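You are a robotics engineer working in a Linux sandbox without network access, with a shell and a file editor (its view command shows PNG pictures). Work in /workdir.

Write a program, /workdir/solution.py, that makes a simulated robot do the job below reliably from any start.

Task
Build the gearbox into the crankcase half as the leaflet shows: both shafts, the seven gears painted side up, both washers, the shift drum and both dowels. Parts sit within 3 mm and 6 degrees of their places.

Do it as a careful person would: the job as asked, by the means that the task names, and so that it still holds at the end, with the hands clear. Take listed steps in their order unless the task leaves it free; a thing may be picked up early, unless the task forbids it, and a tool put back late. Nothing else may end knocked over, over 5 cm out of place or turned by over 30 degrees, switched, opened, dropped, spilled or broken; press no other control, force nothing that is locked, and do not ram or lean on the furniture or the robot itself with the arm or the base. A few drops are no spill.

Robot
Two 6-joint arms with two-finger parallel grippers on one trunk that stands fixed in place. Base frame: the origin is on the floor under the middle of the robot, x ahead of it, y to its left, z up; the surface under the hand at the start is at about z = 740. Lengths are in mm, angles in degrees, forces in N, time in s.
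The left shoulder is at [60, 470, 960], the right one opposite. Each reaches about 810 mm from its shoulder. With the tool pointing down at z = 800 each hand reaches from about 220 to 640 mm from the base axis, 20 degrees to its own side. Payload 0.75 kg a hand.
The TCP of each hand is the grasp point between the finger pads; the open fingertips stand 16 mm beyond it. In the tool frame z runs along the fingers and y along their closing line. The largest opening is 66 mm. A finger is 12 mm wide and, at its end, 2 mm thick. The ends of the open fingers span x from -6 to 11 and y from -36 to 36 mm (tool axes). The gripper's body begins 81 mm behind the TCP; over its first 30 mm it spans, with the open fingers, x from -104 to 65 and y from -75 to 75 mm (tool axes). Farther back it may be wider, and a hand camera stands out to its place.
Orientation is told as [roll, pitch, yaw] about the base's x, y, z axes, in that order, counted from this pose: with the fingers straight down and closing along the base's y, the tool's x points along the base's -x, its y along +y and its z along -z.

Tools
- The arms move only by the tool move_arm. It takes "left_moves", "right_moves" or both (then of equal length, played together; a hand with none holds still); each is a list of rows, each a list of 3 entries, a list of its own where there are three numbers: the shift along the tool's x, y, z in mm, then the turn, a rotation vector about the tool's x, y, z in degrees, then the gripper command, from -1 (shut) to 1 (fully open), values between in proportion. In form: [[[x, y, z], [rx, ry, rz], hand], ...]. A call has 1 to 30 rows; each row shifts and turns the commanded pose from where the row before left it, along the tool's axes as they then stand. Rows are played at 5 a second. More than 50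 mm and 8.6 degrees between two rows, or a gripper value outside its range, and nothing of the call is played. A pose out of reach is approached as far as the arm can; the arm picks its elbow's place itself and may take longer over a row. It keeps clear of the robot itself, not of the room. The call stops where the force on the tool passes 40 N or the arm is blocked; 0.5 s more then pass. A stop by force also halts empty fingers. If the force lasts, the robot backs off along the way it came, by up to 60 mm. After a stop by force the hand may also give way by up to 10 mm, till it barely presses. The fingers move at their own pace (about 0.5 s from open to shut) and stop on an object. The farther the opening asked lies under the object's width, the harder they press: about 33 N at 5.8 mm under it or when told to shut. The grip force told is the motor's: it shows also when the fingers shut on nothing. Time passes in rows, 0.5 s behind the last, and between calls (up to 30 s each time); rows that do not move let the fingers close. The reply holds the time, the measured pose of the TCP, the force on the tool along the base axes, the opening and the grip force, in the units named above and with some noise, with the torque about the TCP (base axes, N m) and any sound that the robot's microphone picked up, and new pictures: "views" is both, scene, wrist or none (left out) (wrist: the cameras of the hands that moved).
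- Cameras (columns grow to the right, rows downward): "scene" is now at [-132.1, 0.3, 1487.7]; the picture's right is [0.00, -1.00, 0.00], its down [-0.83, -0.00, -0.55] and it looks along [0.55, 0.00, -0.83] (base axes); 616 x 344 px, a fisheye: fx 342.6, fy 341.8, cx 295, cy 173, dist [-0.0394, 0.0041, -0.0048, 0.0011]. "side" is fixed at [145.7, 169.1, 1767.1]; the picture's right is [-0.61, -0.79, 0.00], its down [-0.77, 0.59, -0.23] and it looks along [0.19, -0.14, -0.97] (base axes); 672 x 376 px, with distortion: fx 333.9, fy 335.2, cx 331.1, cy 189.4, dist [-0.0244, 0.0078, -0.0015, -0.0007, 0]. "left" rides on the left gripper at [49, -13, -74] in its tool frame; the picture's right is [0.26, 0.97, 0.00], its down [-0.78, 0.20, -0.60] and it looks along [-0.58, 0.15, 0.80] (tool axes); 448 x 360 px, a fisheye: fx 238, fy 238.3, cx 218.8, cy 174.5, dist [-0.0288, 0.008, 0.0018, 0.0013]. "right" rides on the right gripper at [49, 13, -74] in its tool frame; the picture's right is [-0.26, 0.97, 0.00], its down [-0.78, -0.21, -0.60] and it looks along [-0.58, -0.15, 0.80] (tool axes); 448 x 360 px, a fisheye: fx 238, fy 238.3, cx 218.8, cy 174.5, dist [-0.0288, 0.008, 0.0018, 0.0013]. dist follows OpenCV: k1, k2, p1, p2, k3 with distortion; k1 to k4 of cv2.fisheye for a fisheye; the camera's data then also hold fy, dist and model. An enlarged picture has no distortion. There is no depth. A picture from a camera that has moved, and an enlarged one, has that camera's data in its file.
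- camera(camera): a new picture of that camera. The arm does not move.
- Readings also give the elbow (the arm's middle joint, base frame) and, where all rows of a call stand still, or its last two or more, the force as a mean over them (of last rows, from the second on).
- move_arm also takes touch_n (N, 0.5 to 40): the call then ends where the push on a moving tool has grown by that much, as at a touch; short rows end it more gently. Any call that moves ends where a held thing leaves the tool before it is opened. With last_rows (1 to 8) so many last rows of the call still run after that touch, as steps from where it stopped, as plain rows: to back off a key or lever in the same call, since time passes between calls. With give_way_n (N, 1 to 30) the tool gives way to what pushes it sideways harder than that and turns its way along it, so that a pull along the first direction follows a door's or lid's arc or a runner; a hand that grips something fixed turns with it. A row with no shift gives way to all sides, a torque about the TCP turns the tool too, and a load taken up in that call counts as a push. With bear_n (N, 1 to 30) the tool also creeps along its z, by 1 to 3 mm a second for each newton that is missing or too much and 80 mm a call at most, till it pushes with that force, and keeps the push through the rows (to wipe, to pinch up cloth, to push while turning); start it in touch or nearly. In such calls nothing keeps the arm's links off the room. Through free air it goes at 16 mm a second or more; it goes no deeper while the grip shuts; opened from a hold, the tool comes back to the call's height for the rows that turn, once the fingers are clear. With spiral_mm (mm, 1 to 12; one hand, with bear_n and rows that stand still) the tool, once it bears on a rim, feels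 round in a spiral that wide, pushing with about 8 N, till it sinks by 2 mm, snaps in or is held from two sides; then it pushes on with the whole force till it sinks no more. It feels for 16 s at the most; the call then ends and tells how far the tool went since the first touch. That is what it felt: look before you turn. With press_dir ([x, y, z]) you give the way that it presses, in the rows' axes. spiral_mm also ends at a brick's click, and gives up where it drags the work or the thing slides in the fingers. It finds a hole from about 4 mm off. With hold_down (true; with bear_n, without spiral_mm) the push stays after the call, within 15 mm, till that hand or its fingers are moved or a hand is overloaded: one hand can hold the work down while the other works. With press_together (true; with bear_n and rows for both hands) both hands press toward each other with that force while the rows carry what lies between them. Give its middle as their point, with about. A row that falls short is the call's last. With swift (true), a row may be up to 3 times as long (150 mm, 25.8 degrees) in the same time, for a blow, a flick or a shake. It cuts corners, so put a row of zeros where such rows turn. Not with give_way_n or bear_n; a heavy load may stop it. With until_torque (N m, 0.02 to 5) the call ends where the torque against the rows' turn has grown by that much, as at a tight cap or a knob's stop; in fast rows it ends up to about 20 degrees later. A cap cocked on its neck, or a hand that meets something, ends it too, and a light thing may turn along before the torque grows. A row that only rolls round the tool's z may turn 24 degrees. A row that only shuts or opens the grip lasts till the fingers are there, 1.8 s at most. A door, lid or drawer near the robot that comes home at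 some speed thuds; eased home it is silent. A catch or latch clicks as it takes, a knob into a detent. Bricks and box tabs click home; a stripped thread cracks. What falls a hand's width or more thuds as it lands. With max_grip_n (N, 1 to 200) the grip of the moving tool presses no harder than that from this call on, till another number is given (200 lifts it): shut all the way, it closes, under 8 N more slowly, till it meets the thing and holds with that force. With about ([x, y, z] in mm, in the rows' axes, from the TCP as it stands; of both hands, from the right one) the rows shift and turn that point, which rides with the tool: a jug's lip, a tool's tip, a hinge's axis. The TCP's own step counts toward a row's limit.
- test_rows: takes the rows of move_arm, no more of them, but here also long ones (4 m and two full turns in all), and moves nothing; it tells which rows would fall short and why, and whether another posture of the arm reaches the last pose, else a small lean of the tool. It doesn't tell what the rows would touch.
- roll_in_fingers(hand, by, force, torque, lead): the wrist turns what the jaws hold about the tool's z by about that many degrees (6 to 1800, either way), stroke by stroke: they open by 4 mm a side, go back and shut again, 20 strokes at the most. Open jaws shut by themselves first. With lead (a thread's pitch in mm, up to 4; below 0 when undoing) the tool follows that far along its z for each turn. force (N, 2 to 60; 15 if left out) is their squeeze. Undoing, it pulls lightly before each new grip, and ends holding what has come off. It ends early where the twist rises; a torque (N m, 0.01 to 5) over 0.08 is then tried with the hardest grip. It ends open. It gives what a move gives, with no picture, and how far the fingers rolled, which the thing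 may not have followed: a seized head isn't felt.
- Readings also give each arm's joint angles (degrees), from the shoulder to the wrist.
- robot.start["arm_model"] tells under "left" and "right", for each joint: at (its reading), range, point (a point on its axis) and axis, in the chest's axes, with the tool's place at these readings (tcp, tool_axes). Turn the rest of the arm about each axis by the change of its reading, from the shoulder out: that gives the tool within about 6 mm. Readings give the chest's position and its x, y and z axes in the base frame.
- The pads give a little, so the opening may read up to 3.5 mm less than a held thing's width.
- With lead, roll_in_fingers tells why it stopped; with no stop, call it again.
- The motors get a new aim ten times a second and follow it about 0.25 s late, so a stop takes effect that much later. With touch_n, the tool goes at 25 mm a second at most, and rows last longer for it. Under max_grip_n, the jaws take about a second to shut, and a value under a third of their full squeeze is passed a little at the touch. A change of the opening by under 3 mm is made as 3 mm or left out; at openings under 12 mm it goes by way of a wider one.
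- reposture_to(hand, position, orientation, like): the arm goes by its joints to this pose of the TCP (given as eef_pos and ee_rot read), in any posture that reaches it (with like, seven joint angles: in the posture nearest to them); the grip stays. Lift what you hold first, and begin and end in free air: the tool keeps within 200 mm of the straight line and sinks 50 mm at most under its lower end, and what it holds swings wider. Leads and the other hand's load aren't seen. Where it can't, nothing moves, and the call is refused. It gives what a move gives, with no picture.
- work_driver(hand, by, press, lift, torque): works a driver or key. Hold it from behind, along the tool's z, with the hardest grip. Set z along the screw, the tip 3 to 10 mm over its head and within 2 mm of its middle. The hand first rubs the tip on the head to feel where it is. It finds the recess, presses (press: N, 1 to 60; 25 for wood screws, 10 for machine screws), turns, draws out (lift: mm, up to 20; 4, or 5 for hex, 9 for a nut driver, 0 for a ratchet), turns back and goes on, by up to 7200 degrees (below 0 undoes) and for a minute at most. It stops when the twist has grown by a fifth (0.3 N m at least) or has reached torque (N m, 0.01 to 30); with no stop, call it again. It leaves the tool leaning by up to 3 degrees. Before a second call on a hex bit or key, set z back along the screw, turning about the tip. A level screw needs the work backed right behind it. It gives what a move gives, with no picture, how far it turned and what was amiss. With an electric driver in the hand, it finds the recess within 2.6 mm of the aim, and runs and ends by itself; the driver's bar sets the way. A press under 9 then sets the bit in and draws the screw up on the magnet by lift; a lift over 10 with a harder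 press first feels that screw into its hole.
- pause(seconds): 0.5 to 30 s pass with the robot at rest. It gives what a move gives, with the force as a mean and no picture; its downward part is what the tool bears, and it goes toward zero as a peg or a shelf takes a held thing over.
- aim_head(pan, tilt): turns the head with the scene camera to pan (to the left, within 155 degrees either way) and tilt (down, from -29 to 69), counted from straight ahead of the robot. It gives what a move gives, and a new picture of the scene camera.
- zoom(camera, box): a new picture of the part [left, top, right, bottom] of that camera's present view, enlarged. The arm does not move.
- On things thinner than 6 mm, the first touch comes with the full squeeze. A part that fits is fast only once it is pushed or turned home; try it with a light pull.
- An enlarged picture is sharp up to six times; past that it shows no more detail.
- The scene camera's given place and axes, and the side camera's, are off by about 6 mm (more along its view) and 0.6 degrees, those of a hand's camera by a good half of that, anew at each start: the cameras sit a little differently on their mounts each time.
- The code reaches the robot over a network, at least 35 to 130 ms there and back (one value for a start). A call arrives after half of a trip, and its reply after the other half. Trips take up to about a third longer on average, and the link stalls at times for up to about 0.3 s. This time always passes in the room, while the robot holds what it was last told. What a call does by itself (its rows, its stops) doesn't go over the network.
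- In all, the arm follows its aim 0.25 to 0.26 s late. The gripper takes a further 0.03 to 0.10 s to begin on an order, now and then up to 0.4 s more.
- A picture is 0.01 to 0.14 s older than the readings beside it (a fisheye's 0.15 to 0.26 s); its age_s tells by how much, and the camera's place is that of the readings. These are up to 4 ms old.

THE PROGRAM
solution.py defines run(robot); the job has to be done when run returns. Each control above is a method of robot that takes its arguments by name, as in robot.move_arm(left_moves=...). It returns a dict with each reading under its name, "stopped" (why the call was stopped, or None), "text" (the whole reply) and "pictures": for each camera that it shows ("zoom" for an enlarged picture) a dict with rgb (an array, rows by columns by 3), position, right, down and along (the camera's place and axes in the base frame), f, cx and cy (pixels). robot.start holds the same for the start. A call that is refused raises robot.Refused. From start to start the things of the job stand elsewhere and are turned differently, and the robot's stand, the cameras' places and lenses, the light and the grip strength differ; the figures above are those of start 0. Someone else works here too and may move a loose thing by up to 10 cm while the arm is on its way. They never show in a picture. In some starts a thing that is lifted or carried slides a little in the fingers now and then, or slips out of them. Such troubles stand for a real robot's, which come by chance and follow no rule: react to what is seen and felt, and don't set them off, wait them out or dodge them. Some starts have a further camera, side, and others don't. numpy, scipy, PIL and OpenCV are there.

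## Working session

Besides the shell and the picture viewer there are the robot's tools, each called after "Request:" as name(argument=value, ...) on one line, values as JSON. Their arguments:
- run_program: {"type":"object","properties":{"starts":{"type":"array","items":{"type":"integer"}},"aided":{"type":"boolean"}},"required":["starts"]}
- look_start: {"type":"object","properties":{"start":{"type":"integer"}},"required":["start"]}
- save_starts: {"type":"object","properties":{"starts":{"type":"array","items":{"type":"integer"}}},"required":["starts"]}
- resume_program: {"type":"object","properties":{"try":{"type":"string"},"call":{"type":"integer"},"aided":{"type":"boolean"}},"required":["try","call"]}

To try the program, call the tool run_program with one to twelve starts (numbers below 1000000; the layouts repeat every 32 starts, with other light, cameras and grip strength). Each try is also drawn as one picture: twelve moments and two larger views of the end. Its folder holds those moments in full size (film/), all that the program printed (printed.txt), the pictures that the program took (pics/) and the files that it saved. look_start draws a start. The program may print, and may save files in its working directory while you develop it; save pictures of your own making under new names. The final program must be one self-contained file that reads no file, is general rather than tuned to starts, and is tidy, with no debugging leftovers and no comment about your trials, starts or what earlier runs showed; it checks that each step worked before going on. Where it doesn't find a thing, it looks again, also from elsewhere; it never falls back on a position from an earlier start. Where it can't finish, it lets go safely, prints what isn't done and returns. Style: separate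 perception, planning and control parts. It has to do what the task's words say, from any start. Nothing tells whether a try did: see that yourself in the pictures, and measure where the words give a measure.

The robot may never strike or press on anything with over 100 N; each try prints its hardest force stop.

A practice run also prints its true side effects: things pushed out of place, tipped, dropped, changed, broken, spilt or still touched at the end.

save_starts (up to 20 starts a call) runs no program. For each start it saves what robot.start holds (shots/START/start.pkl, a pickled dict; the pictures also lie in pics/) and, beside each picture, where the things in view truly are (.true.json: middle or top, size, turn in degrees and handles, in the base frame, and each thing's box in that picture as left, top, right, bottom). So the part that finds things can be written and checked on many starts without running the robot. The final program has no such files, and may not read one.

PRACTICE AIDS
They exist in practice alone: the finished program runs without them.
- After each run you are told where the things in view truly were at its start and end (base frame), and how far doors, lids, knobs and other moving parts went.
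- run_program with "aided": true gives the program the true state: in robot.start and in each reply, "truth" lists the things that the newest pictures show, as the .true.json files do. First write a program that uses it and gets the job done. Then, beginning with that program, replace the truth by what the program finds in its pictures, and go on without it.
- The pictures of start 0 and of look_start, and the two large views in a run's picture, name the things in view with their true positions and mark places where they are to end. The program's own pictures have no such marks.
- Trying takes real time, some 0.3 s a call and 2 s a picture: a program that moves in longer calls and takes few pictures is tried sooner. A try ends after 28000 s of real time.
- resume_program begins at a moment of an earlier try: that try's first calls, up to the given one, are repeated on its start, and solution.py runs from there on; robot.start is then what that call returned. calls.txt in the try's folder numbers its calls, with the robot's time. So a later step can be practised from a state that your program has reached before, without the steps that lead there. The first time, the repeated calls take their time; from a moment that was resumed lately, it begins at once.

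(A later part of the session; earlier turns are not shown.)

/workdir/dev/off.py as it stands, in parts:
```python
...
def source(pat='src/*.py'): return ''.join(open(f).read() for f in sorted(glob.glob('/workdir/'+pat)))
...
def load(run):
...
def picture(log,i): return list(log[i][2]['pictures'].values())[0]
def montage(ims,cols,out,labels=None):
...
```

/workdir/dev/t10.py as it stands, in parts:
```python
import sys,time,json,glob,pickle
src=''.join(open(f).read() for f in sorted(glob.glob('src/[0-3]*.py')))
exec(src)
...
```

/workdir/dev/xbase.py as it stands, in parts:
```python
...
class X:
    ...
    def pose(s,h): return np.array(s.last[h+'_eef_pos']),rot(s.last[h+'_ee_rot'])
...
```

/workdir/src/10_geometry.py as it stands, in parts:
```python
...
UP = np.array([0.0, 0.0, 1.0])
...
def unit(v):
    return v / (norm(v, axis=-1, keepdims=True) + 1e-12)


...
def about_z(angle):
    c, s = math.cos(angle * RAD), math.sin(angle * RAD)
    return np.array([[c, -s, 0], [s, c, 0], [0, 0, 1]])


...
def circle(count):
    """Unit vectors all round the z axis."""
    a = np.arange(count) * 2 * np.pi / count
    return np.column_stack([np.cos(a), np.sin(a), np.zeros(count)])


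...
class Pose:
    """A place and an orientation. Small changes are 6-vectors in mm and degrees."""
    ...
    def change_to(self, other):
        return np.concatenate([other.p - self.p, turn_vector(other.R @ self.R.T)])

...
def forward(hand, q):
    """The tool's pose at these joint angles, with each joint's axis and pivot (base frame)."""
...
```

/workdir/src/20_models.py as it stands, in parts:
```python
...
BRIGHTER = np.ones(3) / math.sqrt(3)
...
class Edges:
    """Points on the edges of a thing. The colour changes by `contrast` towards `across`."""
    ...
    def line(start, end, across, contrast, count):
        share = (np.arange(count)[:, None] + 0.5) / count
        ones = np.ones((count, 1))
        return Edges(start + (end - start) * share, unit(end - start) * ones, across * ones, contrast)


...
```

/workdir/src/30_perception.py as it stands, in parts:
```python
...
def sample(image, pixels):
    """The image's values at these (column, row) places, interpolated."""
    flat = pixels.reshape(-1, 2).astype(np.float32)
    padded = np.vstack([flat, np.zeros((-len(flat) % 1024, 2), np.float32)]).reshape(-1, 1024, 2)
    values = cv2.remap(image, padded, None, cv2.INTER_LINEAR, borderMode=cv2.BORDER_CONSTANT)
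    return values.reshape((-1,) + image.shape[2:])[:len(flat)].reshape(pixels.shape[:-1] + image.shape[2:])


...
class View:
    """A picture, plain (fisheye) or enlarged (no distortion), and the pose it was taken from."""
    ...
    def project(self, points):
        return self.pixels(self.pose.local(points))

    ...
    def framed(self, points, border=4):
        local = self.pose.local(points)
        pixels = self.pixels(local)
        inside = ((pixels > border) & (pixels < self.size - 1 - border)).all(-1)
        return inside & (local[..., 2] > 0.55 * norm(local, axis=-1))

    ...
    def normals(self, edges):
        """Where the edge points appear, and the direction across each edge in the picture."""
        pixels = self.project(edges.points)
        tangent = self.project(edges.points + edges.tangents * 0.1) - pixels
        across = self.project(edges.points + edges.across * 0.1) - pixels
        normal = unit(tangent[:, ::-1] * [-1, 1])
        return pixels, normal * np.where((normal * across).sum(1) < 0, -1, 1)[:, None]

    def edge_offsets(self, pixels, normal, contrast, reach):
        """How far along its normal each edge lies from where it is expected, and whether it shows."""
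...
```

View /workdir/view/a.png

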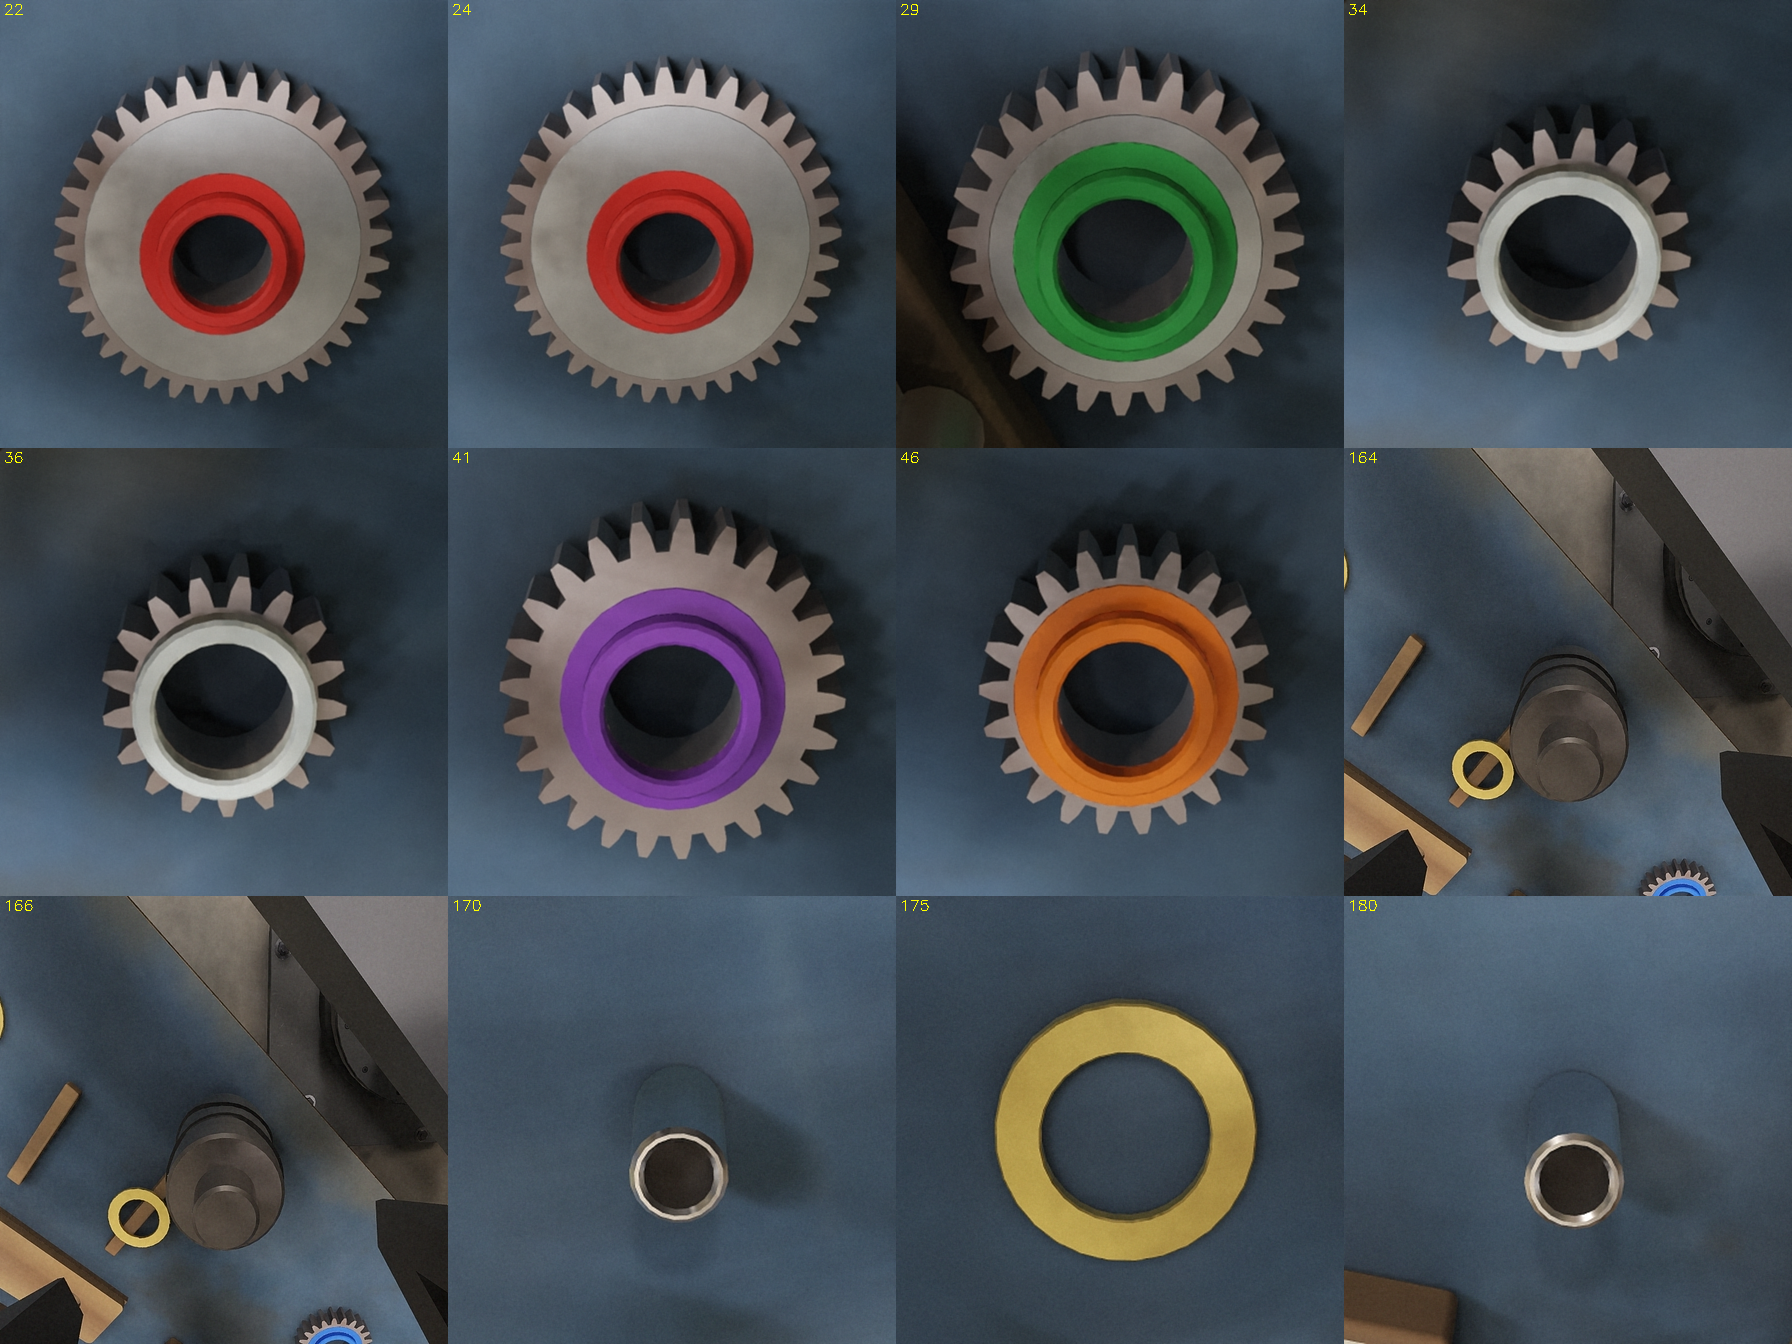

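View /workdir/view/b.png

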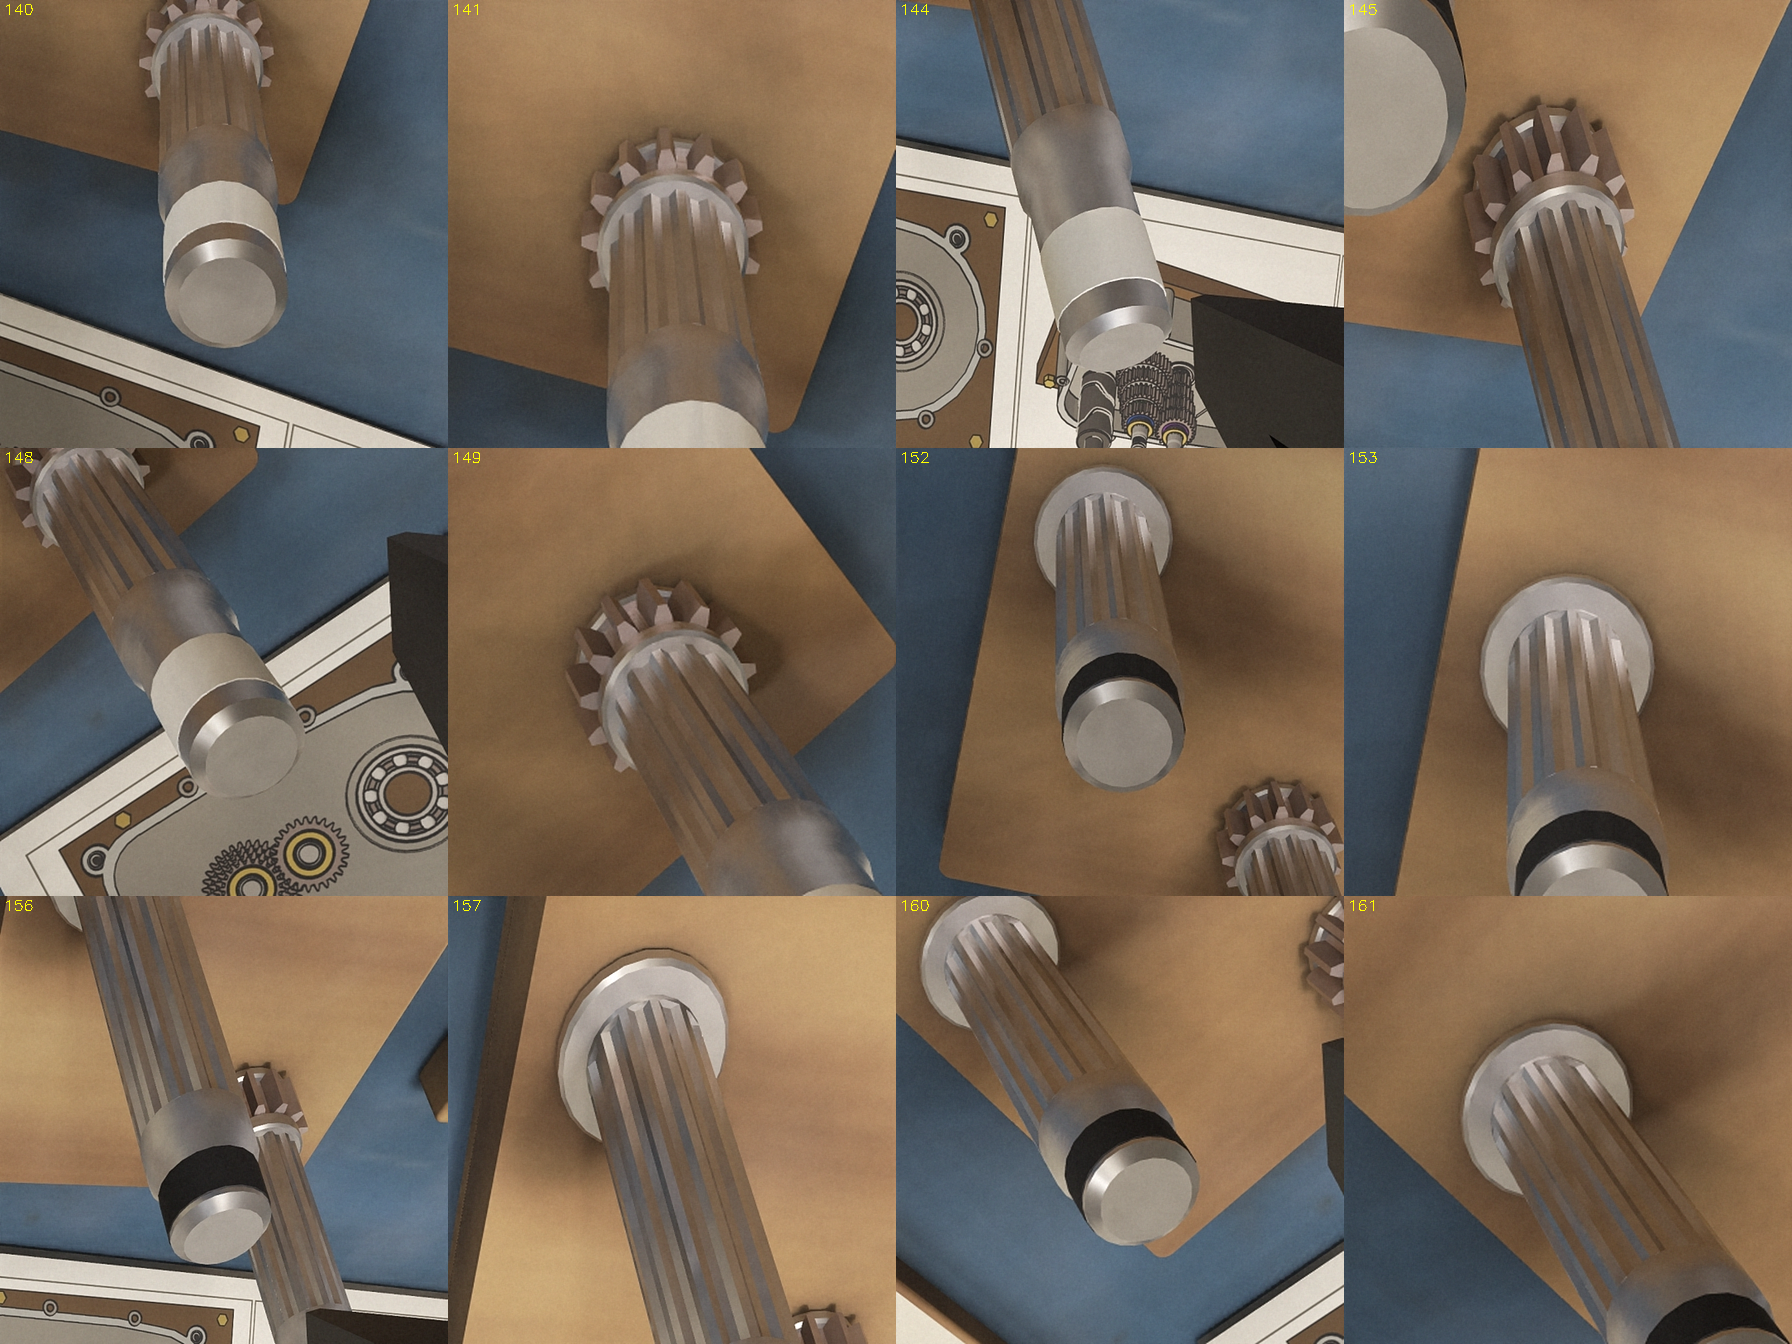

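View /workdir/view/c.png

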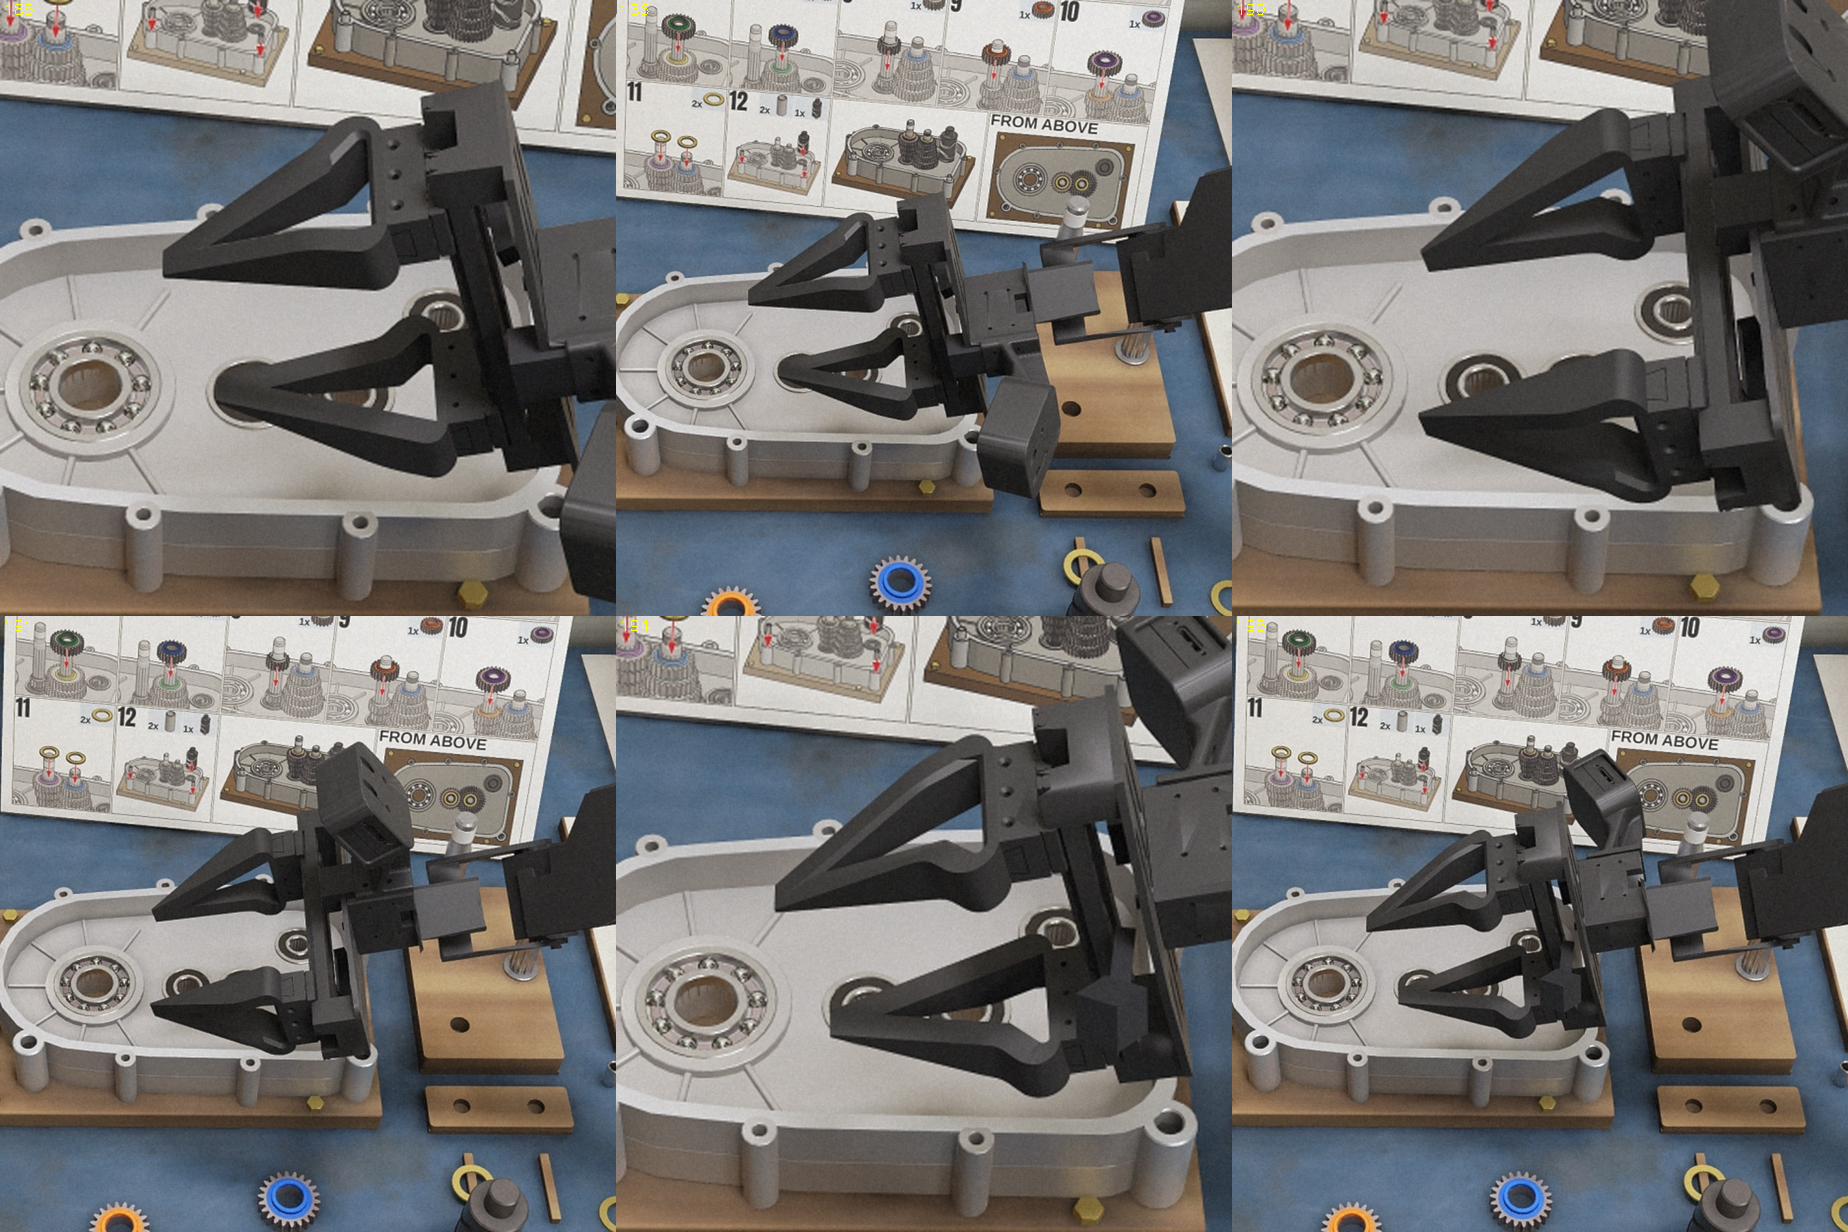

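```bash
cd /workdir; python3 - <<'E'
import sys; sys.path.insert(0,'/workdir/dev')
from off import *
exec(source('src/[0-3]*'))
log,notes=load('007')
S=[n for n in notes if n[1]=='servo']
P0=forward('left',S[0][3])[0]; B=about_z(-S[0][3][0])
print(S[0][3])
for n in S[:60]:
    c=forward('left',n[3])[0]; a=forward('left',n[4])[0]; d=a.change_to(c)
    print((c.p-P0.p)@B,(a.p-P0.p)@B,'lead',d[:3]@B,d[3:]@B,n[5]@B,n[4]-S[0][3])
E
```

```text
[55.97 35.34 62.86 -2.04 71.67 -1.15]
[0. 0. 0.] [-1.23  0.48  4.34] lead [ 1.23 -0.48 -4.34] [-0.04  0.04  0.1 ] [-4.58 -0.89  0.5 ] [-0.04 -0.47 -0.02 -0.01  0.44 -0.16]
[-0.94 -1.17 -3.01] [-1.76  0.23  2.34] lead [ 0.83 -1.4  -5.36] [-0.09  0.18  0.17] [-13.65  -0.2   -1.9 ] [-0.05 -0.29  0.02  0.09  0.53 -0.2 ]
[-1.89 -2.33 -6.02] [-2.51  0.02 -0.26] lead [ 0.62 -2.35 -5.76] [-0.14  0.13  0.15] [-12.2    0.15  -1.8 ] [-0.05  0.02 -0.08  0.16  0.82 -0.14]
[-2.86 -3.49 -9.01] [-1.82 -0.57 -0.36] lead [-1.04 -2.92 -8.65] [-0.27  0.78  0.31] [ 2.41 -0.18  4.2 ] [ 0.    0.03 -0.05  0.17  0.59 -0.18]
[ -3.86  -4.65 -11.99] [-3.52 -1.83 -5.96] lead [-0.33 -2.81 -6.03] [-0.14  0.32 -0.08] [-9.98  0.23 -0.4 ] [0.07 0.56 0.01 0.37 0.92 0.31]
[ -4.87  -5.8  -14.95] [-3.95 -3.36 -7.56] lead [-0.92 -2.45 -7.4 ] [-0.18  0.57 -0.1 ] [-1.05  0.95  2.4 ] [0.2  0.68 0.08 0.43 0.94 0.52]
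[ -5.9   -6.96 -17.91] [-4.68 -4.8  -9.66] lead [-1.22 -2.16 -8.25] [-0.21  0.92 -0.03] [1.39 0.27 3.  ] [0.32 0.67 0.49 0.51 0.64 0.63]
[ -6.94  -8.11 -20.85] [ -6.43  -6.87 -14.36] lead [-0.51 -1.24 -6.5 ] [-0.06  0.47  0.08] [-8.32  0.19 -0.4 ] [0.44 1.16 0.45 0.8  1.1  0.65]
[ -6.94  -8.11 -20.85] [ -6.55  -7.03 -14.66] lead [-0.4  -1.08 -6.2 ] [-0.06  0.37 -0.02] [-7.8  -0.29  0.9 ] [0.47 1.22 0.38 0.78 1.2  0.77]
[ -5.9   -6.96 -17.91] [ -6.69  -7.06 -14.86] lead [ 0.79  0.1  -3.05] [ 0.06 -0.19 -0.09] [-3.52 -0.4   1.4 ] [0.47 1.28 0.32 0.78 1.31 0.77]
[ -4.87  -5.8  -14.95] [ -5.52  -6.4  -14.76] lead [ 0.65  0.6  -0.2 ] [ 0.   -0.23 -0.07] [ 0.67 -0.09  1.5 ] [0.47 1.23 0.43 0.59 0.85 0.74]
[ -3.86  -4.65 -11.99] [ -5.23  -5.26 -14.66] lead [1.38 0.62 2.67] [ 0.14 -0.68 -0.24] [-6.63 -0.35 -2.6 ] [0.35 1.29 0.3  0.59 0.92 0.72]
[-2.86 -3.49 -9.01] [ -4.42  -4.24 -13.46] lead [1.56 0.75 4.45] [-0.02 -0.93 -0.24] [-10.34   0.23  -2.4 ] [0.34 1.27 0.13 0.29 0.9  0.7 ]
[-1.89 -2.33 -6.02] [ -3.06  -3.83 -12.16] lead [1.17 1.51 6.14] [ 0.12 -1.08 -0.3 ] [ 5.35 -0.48  0.2 ] [ 0.3   1.3  -0.15  0.31  0.85  0.65]
[-0.94 -1.17 -3.01] [ -2.97  -1.73 -12.16] lead [2.03 0.56 9.14] [ 0.16 -1.43  0.12] [ 2.53  0.71 -1.8 ] [ 0.08  1.23 -0.01  0.31  0.66 -0.06]
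[0. 0. 0.] [ -0.88  -1.32 -11.86] lead [ 0.88  1.32 11.86] [ 0.11 -1.37  0.03] [11.65 -0.62  0.2 ] [ 0.1   1.31 -0.16  0.11  0.22  0.05]
[0.92 1.17 3.02] [ -1.43   0.01 -11.26] lead [ 2.35  1.16 14.28] [ 0.15 -1.92 -0.05] [ 3.58  0.12 -1.7 ] [-0.01  1.23 -0.15  0.02  0.38 -0.04]
[1.81 2.34 6.06] [ -0.34   0.73 -10.86] lead [ 2.16  1.61 16.92] [ 0.1  -2.06 -0.04] [ 0.83 -0.2  -3.7 ] [-0.02  1.23 -0.19 -0.17  0.11 -0.08]
[2.69 3.51 9.1 ] [ -0.17   2.06 -10.36] lead [ 2.86  1.45 19.46] [ 0.25 -2.41 -0.2 ] [ 2.02 -0.4  -4.8 ] [-0.16  1.18 -0.18 -0.16  0.06 -0.12]
[ 3.55  4.68 12.16] [ 1.39  3.29 -7.86] lead [ 2.16  1.39 20.02] [ 0.11 -2.54 -0.21] [ 0.    0.36 -3.7 ] [-0.19  1.21 -0.67 -0.44  0.21 -0.17]
[ 4.39  5.86 15.23] [ 1.89  4.04 -5.46] lead [ 2.49  1.81 20.69] [ 0.07 -2.68 -0.31] [ 1.55 -0.56 -5.3 ] [-0.2   1.   -0.73 -0.64  0.17 -0.11]
[ 5.21  7.03 18.31] [3.65 6.11 0.04] lead [ 1.55  0.92 18.26] [ 0.04 -2.22  0.1 ] [11.62 -0.48 -1.3 ] [-0.4   0.49 -0.79 -0.68 -0.2  -0.76]
[ 6.    8.21 21.39] [4.3  6.88 2.34] lead [ 1.71  1.33 19.05] [ 0.01 -2.26  0.1 ] [ 9.82  0.61 -1.3 ] [-0.42  0.24 -0.74 -0.85 -0.41 -0.81]
[ 6.    8.21 21.39] [4.49 6.99 4.34] lead [ 1.51  1.22 17.05] [ 0.02 -2.06  0.1 ] [13.81  0.45  0.2 ] [-0.44  0.07 -0.79 -0.84 -0.39 -0.83]
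[ 5.21  7.03 18.31] [4.52 6.85 4.44] lead [ 0.69  0.18 13.86] [-0.12 -1.52  0.16] [16.69 -1.01  0.8 ] [-0.42 -0.01 -0.66 -0.84 -0.54 -0.81]
[ 4.39  5.86 15.23] [3.63 6.25 4.34] lead [ 0.76 -0.39 10.89] [ 0.01 -1.38  0.17] [-0.62 -0.91 -3.8 ] [-0.46  0.03 -0.76 -0.54 -0.16 -0.86]
[ 3.55  4.68 12.16] [3.6  5.67 4.44] lead [-0.05 -0.99  7.72] [ 0.07 -0.84  0.17] [12.31  0.01  1.1 ] [-0.47 -0.05 -0.63 -0.35 -0.3  -0.83]
[2.69 3.51 9.1 ] [3.18 4.87 3.64] lead [-0.48 -1.36  5.46] [-0.08 -0.49  0.23] [10.01  0.36  1.5 ] [-0.38 -0.05 -0.5  -0.37 -0.34 -0.73]
[1.81 2.34 6.06] [1.84 4.32 2.74] lead [-0.03 -1.98  3.32] [-0.04 -0.35 -0.07] [-4.6   0.33 -0.5 ] [-0.36 -0.08 -0.31 -0.26 -0.17 -0.37]
[0.92 1.17 3.02] [1.47 3.24 2.54] lead [-0.56 -2.07  0.48] [-0.09 -0.11  0.  ] [-2.85  0.96 -1.3 ] [-0.28 -0.01 -0.43 -0.17  0.09 -0.32]
[-0.  0.  0.] [0.91 1.69 1.84] lead [-0.91 -1.69 -1.84] [-0.23  0.24  0.06] [5.99 0.66 3.4 ] [-0.1  -0.04 -0.25 -0.21  0.04 -0.14]
[-0.94 -1.17 -3.01] [-0.1   0.2   1.34] lead [-0.84 -1.36 -4.36] [-0.18  0.39  0.16] [-5.05 -0.33  0.5 ] [-0.01 -0.02 -0.23 -0.02  0.31 -0.12]
[-1.89 -2.33 -6.02] [-0.05 -0.8   1.34] lead [-1.84 -1.53 -7.36] [-0.22  0.83 -0.27] [-2.07  1.04  1.8 ] [ 0.09  0.01 -0.28 -0.03  0.36  0.48]
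[-2.86 -3.49 -9.01] [-0.81 -2.46 -0.26] lead [-2.06 -1.03 -8.75] [-0.27  1.08 -0.19] [ 1.05 -0.59  3.3 ] [ 0.24  0.04 -0.06  0.05  0.31  0.6 ]
[ -3.86  -4.65 -11.99] [-2.59 -3.31 -5.06] lead [-1.27 -1.34 -6.93] [-0.23  0.62 -0.19] [-5.72 -0.6  -0.3 ] [ 0.27  0.51 -0.05  0.22  0.74  0.66]
[ -4.87  -5.8  -14.95] [-3.76 -3.97 -7.76] lead [-1.11 -1.84 -7.2 ] [-0.17  0.77 -0.1 ] [-3.11  0.05  1.8 ] [0.27 0.57 0.32 0.42 0.6  0.6 ]
[ -5.9   -6.96 -17.91] [ -4.82  -5.54 -11.66] lead [-1.08 -1.41 -6.25] [-0.21  0.72 -0.03] [-6.49  0.76 -0.6 ] [0.41 0.87 0.5  0.5  0.63 0.71]
[ -6.94  -8.11 -20.85] [ -5.44  -7.18 -13.76] lead [-1.51 -0.93 -7.1 ] [-0.15  0.77 -0.04] [-3.77  0.49  1.3 ] [0.52 1.13 0.41 0.67 0.87 0.86]
[ -6.94  -8.11 -20.85] [ -5.97  -7.78 -14.06] lead [-0.98 -0.33 -6.8 ] [-0.06  0.76 -0.02] [-4.91  0.42  1.4 ] [0.55 1.02 0.66 0.77 0.73 0.86]
[ -5.9   -6.96 -17.91] [ -6.41  -7.73 -14.26] lead [ 0.52  0.77 -3.65] [ 0.07  0.11 -0.09] [-10.07  -0.08  -0.7 ] [0.54 1.08 0.57 0.77 0.95 0.85]
[ -4.87  -5.8  -14.95] [ -6.24  -7.12 -13.76] lead [ 1.38  1.31 -1.2 ] [-0.   -0.43 -0.17] [-6.89 -1.62 -0.3 ] [0.55 1.18 0.3  0.56 1.23 0.92]
[ -3.86  -4.65 -11.99] [ -5.34  -5.07 -13.46] lead [1.49 0.42 1.47] [ 0.14 -0.68 -0.24] [-7.46 -0.51 -2.1 ] [0.33 1.22 0.2  0.6  1.09 0.69]
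[-2.86 -3.49 -9.01] [ -5.37  -4.21 -13.26] lead [2.5  0.72 4.25] [-0.03 -1.13  0.06] [-5.96  0.28 -1.6 ] [0.33 1.19 0.21 0.34 1.09 0.37]
[-1.89 -2.33 -6.02] [ -3.78  -4.19 -11.96] lead [1.89 1.86 5.94] [ 0.11 -1.18 -0.  ] [-8.29  1.13 -2.1 ] [ 0.32  1.19 -0.01  0.35  0.91  0.37]
[-0.94 -1.17 -3.01] [ -3.31  -2.95 -11.36] lead [2.37 1.78 8.34] [ 0.16 -1.43 -0.18] [-7.21 -0.32 -3.  ] [0.23 1.12 0.01 0.24 0.75 0.41]
[0. 0. 0.] [-2.3  -1.09 -9.66] lead [2.3  1.09 9.66] [-0.09 -1.66 -0.2 ] [-1.45 -0.71 -1.8 ] [ 0.17  1.13 -0.3  -0.15  0.84  0.37]
[0.92 1.17 3.02] [-1.2   1.06 -9.46] lead [ 2.12  0.1  12.48] [ 0.15 -1.92  0.15] [-0.34 -0.5  -1.1 ] [-0.13  1.21 -0.46  0.07  0.71 -0.39]
[1.81 2.34 6.06] [ 0.52  1.47 -7.06] lead [ 1.29  0.87 13.12] [ 0.1  -1.86  0.16] [-4.53 -0.81 -4.9 ] [-0.11  1.13 -0.72 -0.11  0.54 -0.4 ]
[2.69 3.51 9.1 ] [ 0.97  2.13 -6.46] lead [ 1.72  1.38 15.56] [ 0.15 -2.2   0.08] [-2.28 -0.51 -4.5 ] [-0.15  1.13 -0.83 -0.2   0.54 -0.41]
[ 3.55  4.68 12.16] [ 2.03  3.71 -5.96] lead [ 1.52  0.97 18.12] [ 0.21 -2.25  0.01] [ 6.24 -0.59 -2.4 ] [-0.29  1.05 -0.73 -0.27  0.12 -0.51]
[ 4.39  5.86 15.23] [ 3.2   4.73 -4.36] lead [ 1.18  1.13 19.59] [ 0.18 -2.29 -0.09] [ 6.04 -0.7  -3.2 ] [-0.33  0.95 -0.81 -0.46 -0.11 -0.48]
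[ 5.21  7.03 18.31] [ 3.57  5.45 -2.26] lead [ 1.64  1.59 20.56] [ 0.13 -2.53 -0.08] [ 2.83 -0.1  -4.3 ] [-0.34  0.79 -0.92 -0.64 -0.06 -0.53]
[ 6.    8.21 21.39] [4.01 6.11 0.04] lead [ 1.99  2.1  21.35] [ 0.1  -2.67 -0.08] [ 0.36 -0.72 -5.7 ] [-0.35  0.58 -0.94 -0.81 -0.13 -0.58]
[ 6.    8.21 21.39] [4.21 6.22 0.54] lead [ 1.79  1.99 20.85] [ 0.   -2.56 -0.1 ] [ 1.36 -0.31 -5.1 ] [-0.33  0.53 -0.93 -0.92 -0.19 -0.52]
[ 5.21  7.03 18.31] [5.38 6.52 2.44] lead [-0.17  0.52 15.86] [-0.13 -1.62 -0.04] [11.48 -0.51 -1.6 ] [-0.37  0.35 -0.92 -0.89 -0.53 -0.54]
[ 4.39  5.86 15.23] [4.93 6.21 2.04] lead [-0.54 -0.36 13.19] [-0.18 -1.27 -0.07] [16.11  0.1   1.4 ] [-0.36  0.34 -0.84 -0.81 -0.49 -0.47]
[ 3.55  4.68 12.16] [4.04 5.61 2.04] lead [-0.49 -0.93 10.12] [-0.14 -1.13  0.03] [8.38 0.26 0.1 ] [-0.37  0.37 -0.94 -0.61 -0.11 -0.56]
[2.69 3.51 9.1 ] [3.67 4.53 2.04] lead [-0.98 -1.02  7.06] [-0.09 -0.79  0.13] [ 4.79 -0.58 -1.1 ] [-0.33  0.36 -0.95 -0.41  0.01 -0.59]
[1.81 2.34 6.06] [2.86 3.51 1.94] lead [-1.05 -1.17  4.12] [ 0.06 -0.46  0.14] [ 2.66  0.01 -0.5 ] [-0.32  0.26 -0.77 -0.12  0.05 -0.58]
[0.92 1.17 3.02] [2.5  3.51 1.84] lead [-1.59 -2.34  1.18] [-0.09 -0.11  0.1 ] [3.89 0.75 0.8 ] [-0.31  0.26 -0.76 -0.14  0.14 -0.47]
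```

```bash
cd /workdir; cat > dev/t11.py <<'E'
import sys; sys.path.insert(0,'/workdir/dev')
from off import *
exec(source('src/[0-3]*'))
from scipy.optimize import least_squares
log,notes=load('007')
V={}
for n in notes:
    if n[1]=='view':
        v=View(picture(log,n[0]),Pose(n[3],n[4])); v.tool=Pose(n[5],n[6]); v.width=n[7]; V[n[0]]=v
O=np.array([415,-16.2,0])
def fitrings(ids,c,rings,fix=0,name=''):
    """rings: r,z,contrast,arc ('all','near','far'); joint fit"""
    c=np.array(c,float); R=np.array([r[:2] for r in rings],float)
    cs={i:c.copy() for i in ids}
    for reach in (7,5,4,3,3):
        obs=[]
        for i in ids:
            v=V[i]
            for k,ring in enumerate(rings):
                e=Edges.ring((*cs[i],R[k,1]),R[k,0],np.array(ring[2],float),72)
                d=e.across@unit((v.pose.p-[*cs[i],0])*[1,1,0])
                e=e[v.framed(e.points)&{'all':d<2,'near':d>0.1,'far':d<-0.1}[ring[3]]]
                if len(e)<5: continue
                px,n=v.normals(e); off,ok=v.edge_offsets(px,n,e.contrast,reach)
                obs.append((i,k,e.across[ok],(px+n*off[:,None])[ok],n[ok]))
        def res(x):
            RR=x[:R.size].reshape(-1,2); cc=x[R.size:].reshape(-1,2)
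            out=[((V[i].project(np.r_[cc[ids.index(i)],RR[k,1]]+a*RR[k,0])-p)*n).sum(1) for i,k,a,p,n in obs]
            return np.concatenate(out+[[(RR[fix,1]-rings[fix][1])*300],(cc-cc.mean(0)).ravel()*5,(RR[:,1]-[r[1] for r in rings])*0.2])
        s=least_squares(res,np.r_[R.ravel(),np.concatenate([cs[i] for i in ids])],loss='soft_l1',f_scale=0.5)
        R=s.x[:R.size].reshape(-1,2); cs=dict(zip(ids,s.x[R.size:].reshape(-1,2)))
    print(name,'c',[cs[i] for i in ids],'rms',np.median(np.abs(s.fun)).round(2))
    for k,r in enumerate(R): print('    r',r[0].round(2),'z',r[1].round(2),sum(len(o[2]) for o in obs if o[1]==k))
    ims=[]
    for i in ids:
        im=picture(log,i)['rgb']
        for k,r in enumerate(R):
            for u in V[i].project(Edges.ring((*cs[i],r[1]),r[0],0,36).points): cv2.circle(im,tuple(np.round(u).astype(int)),1,(255,0,255),-1)
        ims.append(im)
    return ims
if __name__=='__main__':
    B=BRIGHTER; N=np.zeros(3); ims=[]
    ims+=fitrings([22,24],(41,240.2),[(8,755,N,'near'),(13.5,752,N,'all'),(22.6,752,N,'all')],name='red')[:1]
    ims+=fitrings([29],(4,165.2),[(8,755,N,'near'),(13.5,752,N,'all'),(16.7,752,N,'all')],name='green')
    ims+=fitrings([34,36],(-176,178.2),[(8,755,B,'near'),(11,754.5,-B,'far')],name='white')[:1]
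    ims+=fitrings([41],(-113,211.2),[(8,755,N,'near'),(13.5,752,N,'all')],name='purple')
    ims+=fitrings([46],(-168,43.2),[(8,755,N,'near'),(13.5,752,N,'all')],name='orange')
    ims+=fitrings([175],(-151,-276.8),[(13.7,742,-B,'far'),(9,742,B,'near')],name='washer')
    ims+=fitrings([170],(-133,-319.8),[(3.7,760,B,'near'),(4.9,759.5,-B,'far')],name='dowel')
    ims+=fitrings([180],(-49,-289.8),[(3.7,760,B,'near'),(4.9,759.5,-B,'far')],name='dowel')
    montage(ims,4,'a.png')
    ims=[]
    for ids,c,z0,z1,w in (((140,144,148),(85,-188.8),815,870,14),((141,145,149),(85,-188.8),750,805,14),((152,156,160),(35,-238.8),800,855,14),((153,157,161),(35,-238.8),750,805,14)):
        for i in ids:
            v=V[i]; t=np.cross(UP,unit((v.pose.p-[*c,0])*[1,1,0])); res=0.1
            zs=np.arange(z1,z0,-res); ts=np.arange(-w,w,res)
            P=np.array([*c,0])+zs[:,None,None]*UP+ts[None,:,None]*t
            im=sample(picture(log,i)['rgb'],v.project(P)).copy()
            for z in range(z0,z1,5):
                y=int((z1-z)/res); cv2.line(im,(0,y),(12,y),(255,255,0)); cv2.putText(im,str(z),(12,y),0,0.35,(255,255,0))
            for r in (-7.5,-6,6,7.5):
                x=int((r+w)/res); im[::6,x]=(255,0,255)
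            ims.append(im)
    montage(ims,6,'b.png')
E
python3 dev/t11.py
```

```text
red c [array([ 40.72, 240.59]), array([ 40.71, 240.54])] rms 0.12
    r 8.74 z 755.0 68
    r 14.62 z 751.97 144
    r 24.25 z 751.97 144
green c [array([  4.64, 165.37])] rms 0.22
    r 8.78 z 755.0 34
    r 14.01 z 749.06 43
    r 17.67 z 751.83 71
white c [array([-176.08,  178.02]), array([-176.12,  177.99])] rms 0.11
    r 8.77 z 755.0 68
    r 11.61 z 755.07 68
purple c [array([-112.82,  211.22])] rms 0.25
    r 8.8 z 755.0 33
    r 14.18 z 749.58 44
orange c [array([-167.74,   43.32])] rms 0.13
    r 8.78 z 755.0 33
    r 14.59 z 751.72 72
washer c [array([-151.16, -276.68])] rms 0.14
    r 13.62 z 742.0 34
    r 9.16 z 741.99 34
dowel c [array([-133.14, -319.83])] rms 0.46
    r 3.74 z 760.0 33
    r 4.83 z 760.09 33
dowel c [array([ -48.43, -289.52])] rms 0.13
    r 4.03 z 760.0 32
    r 4.49 z 760.13 34
```

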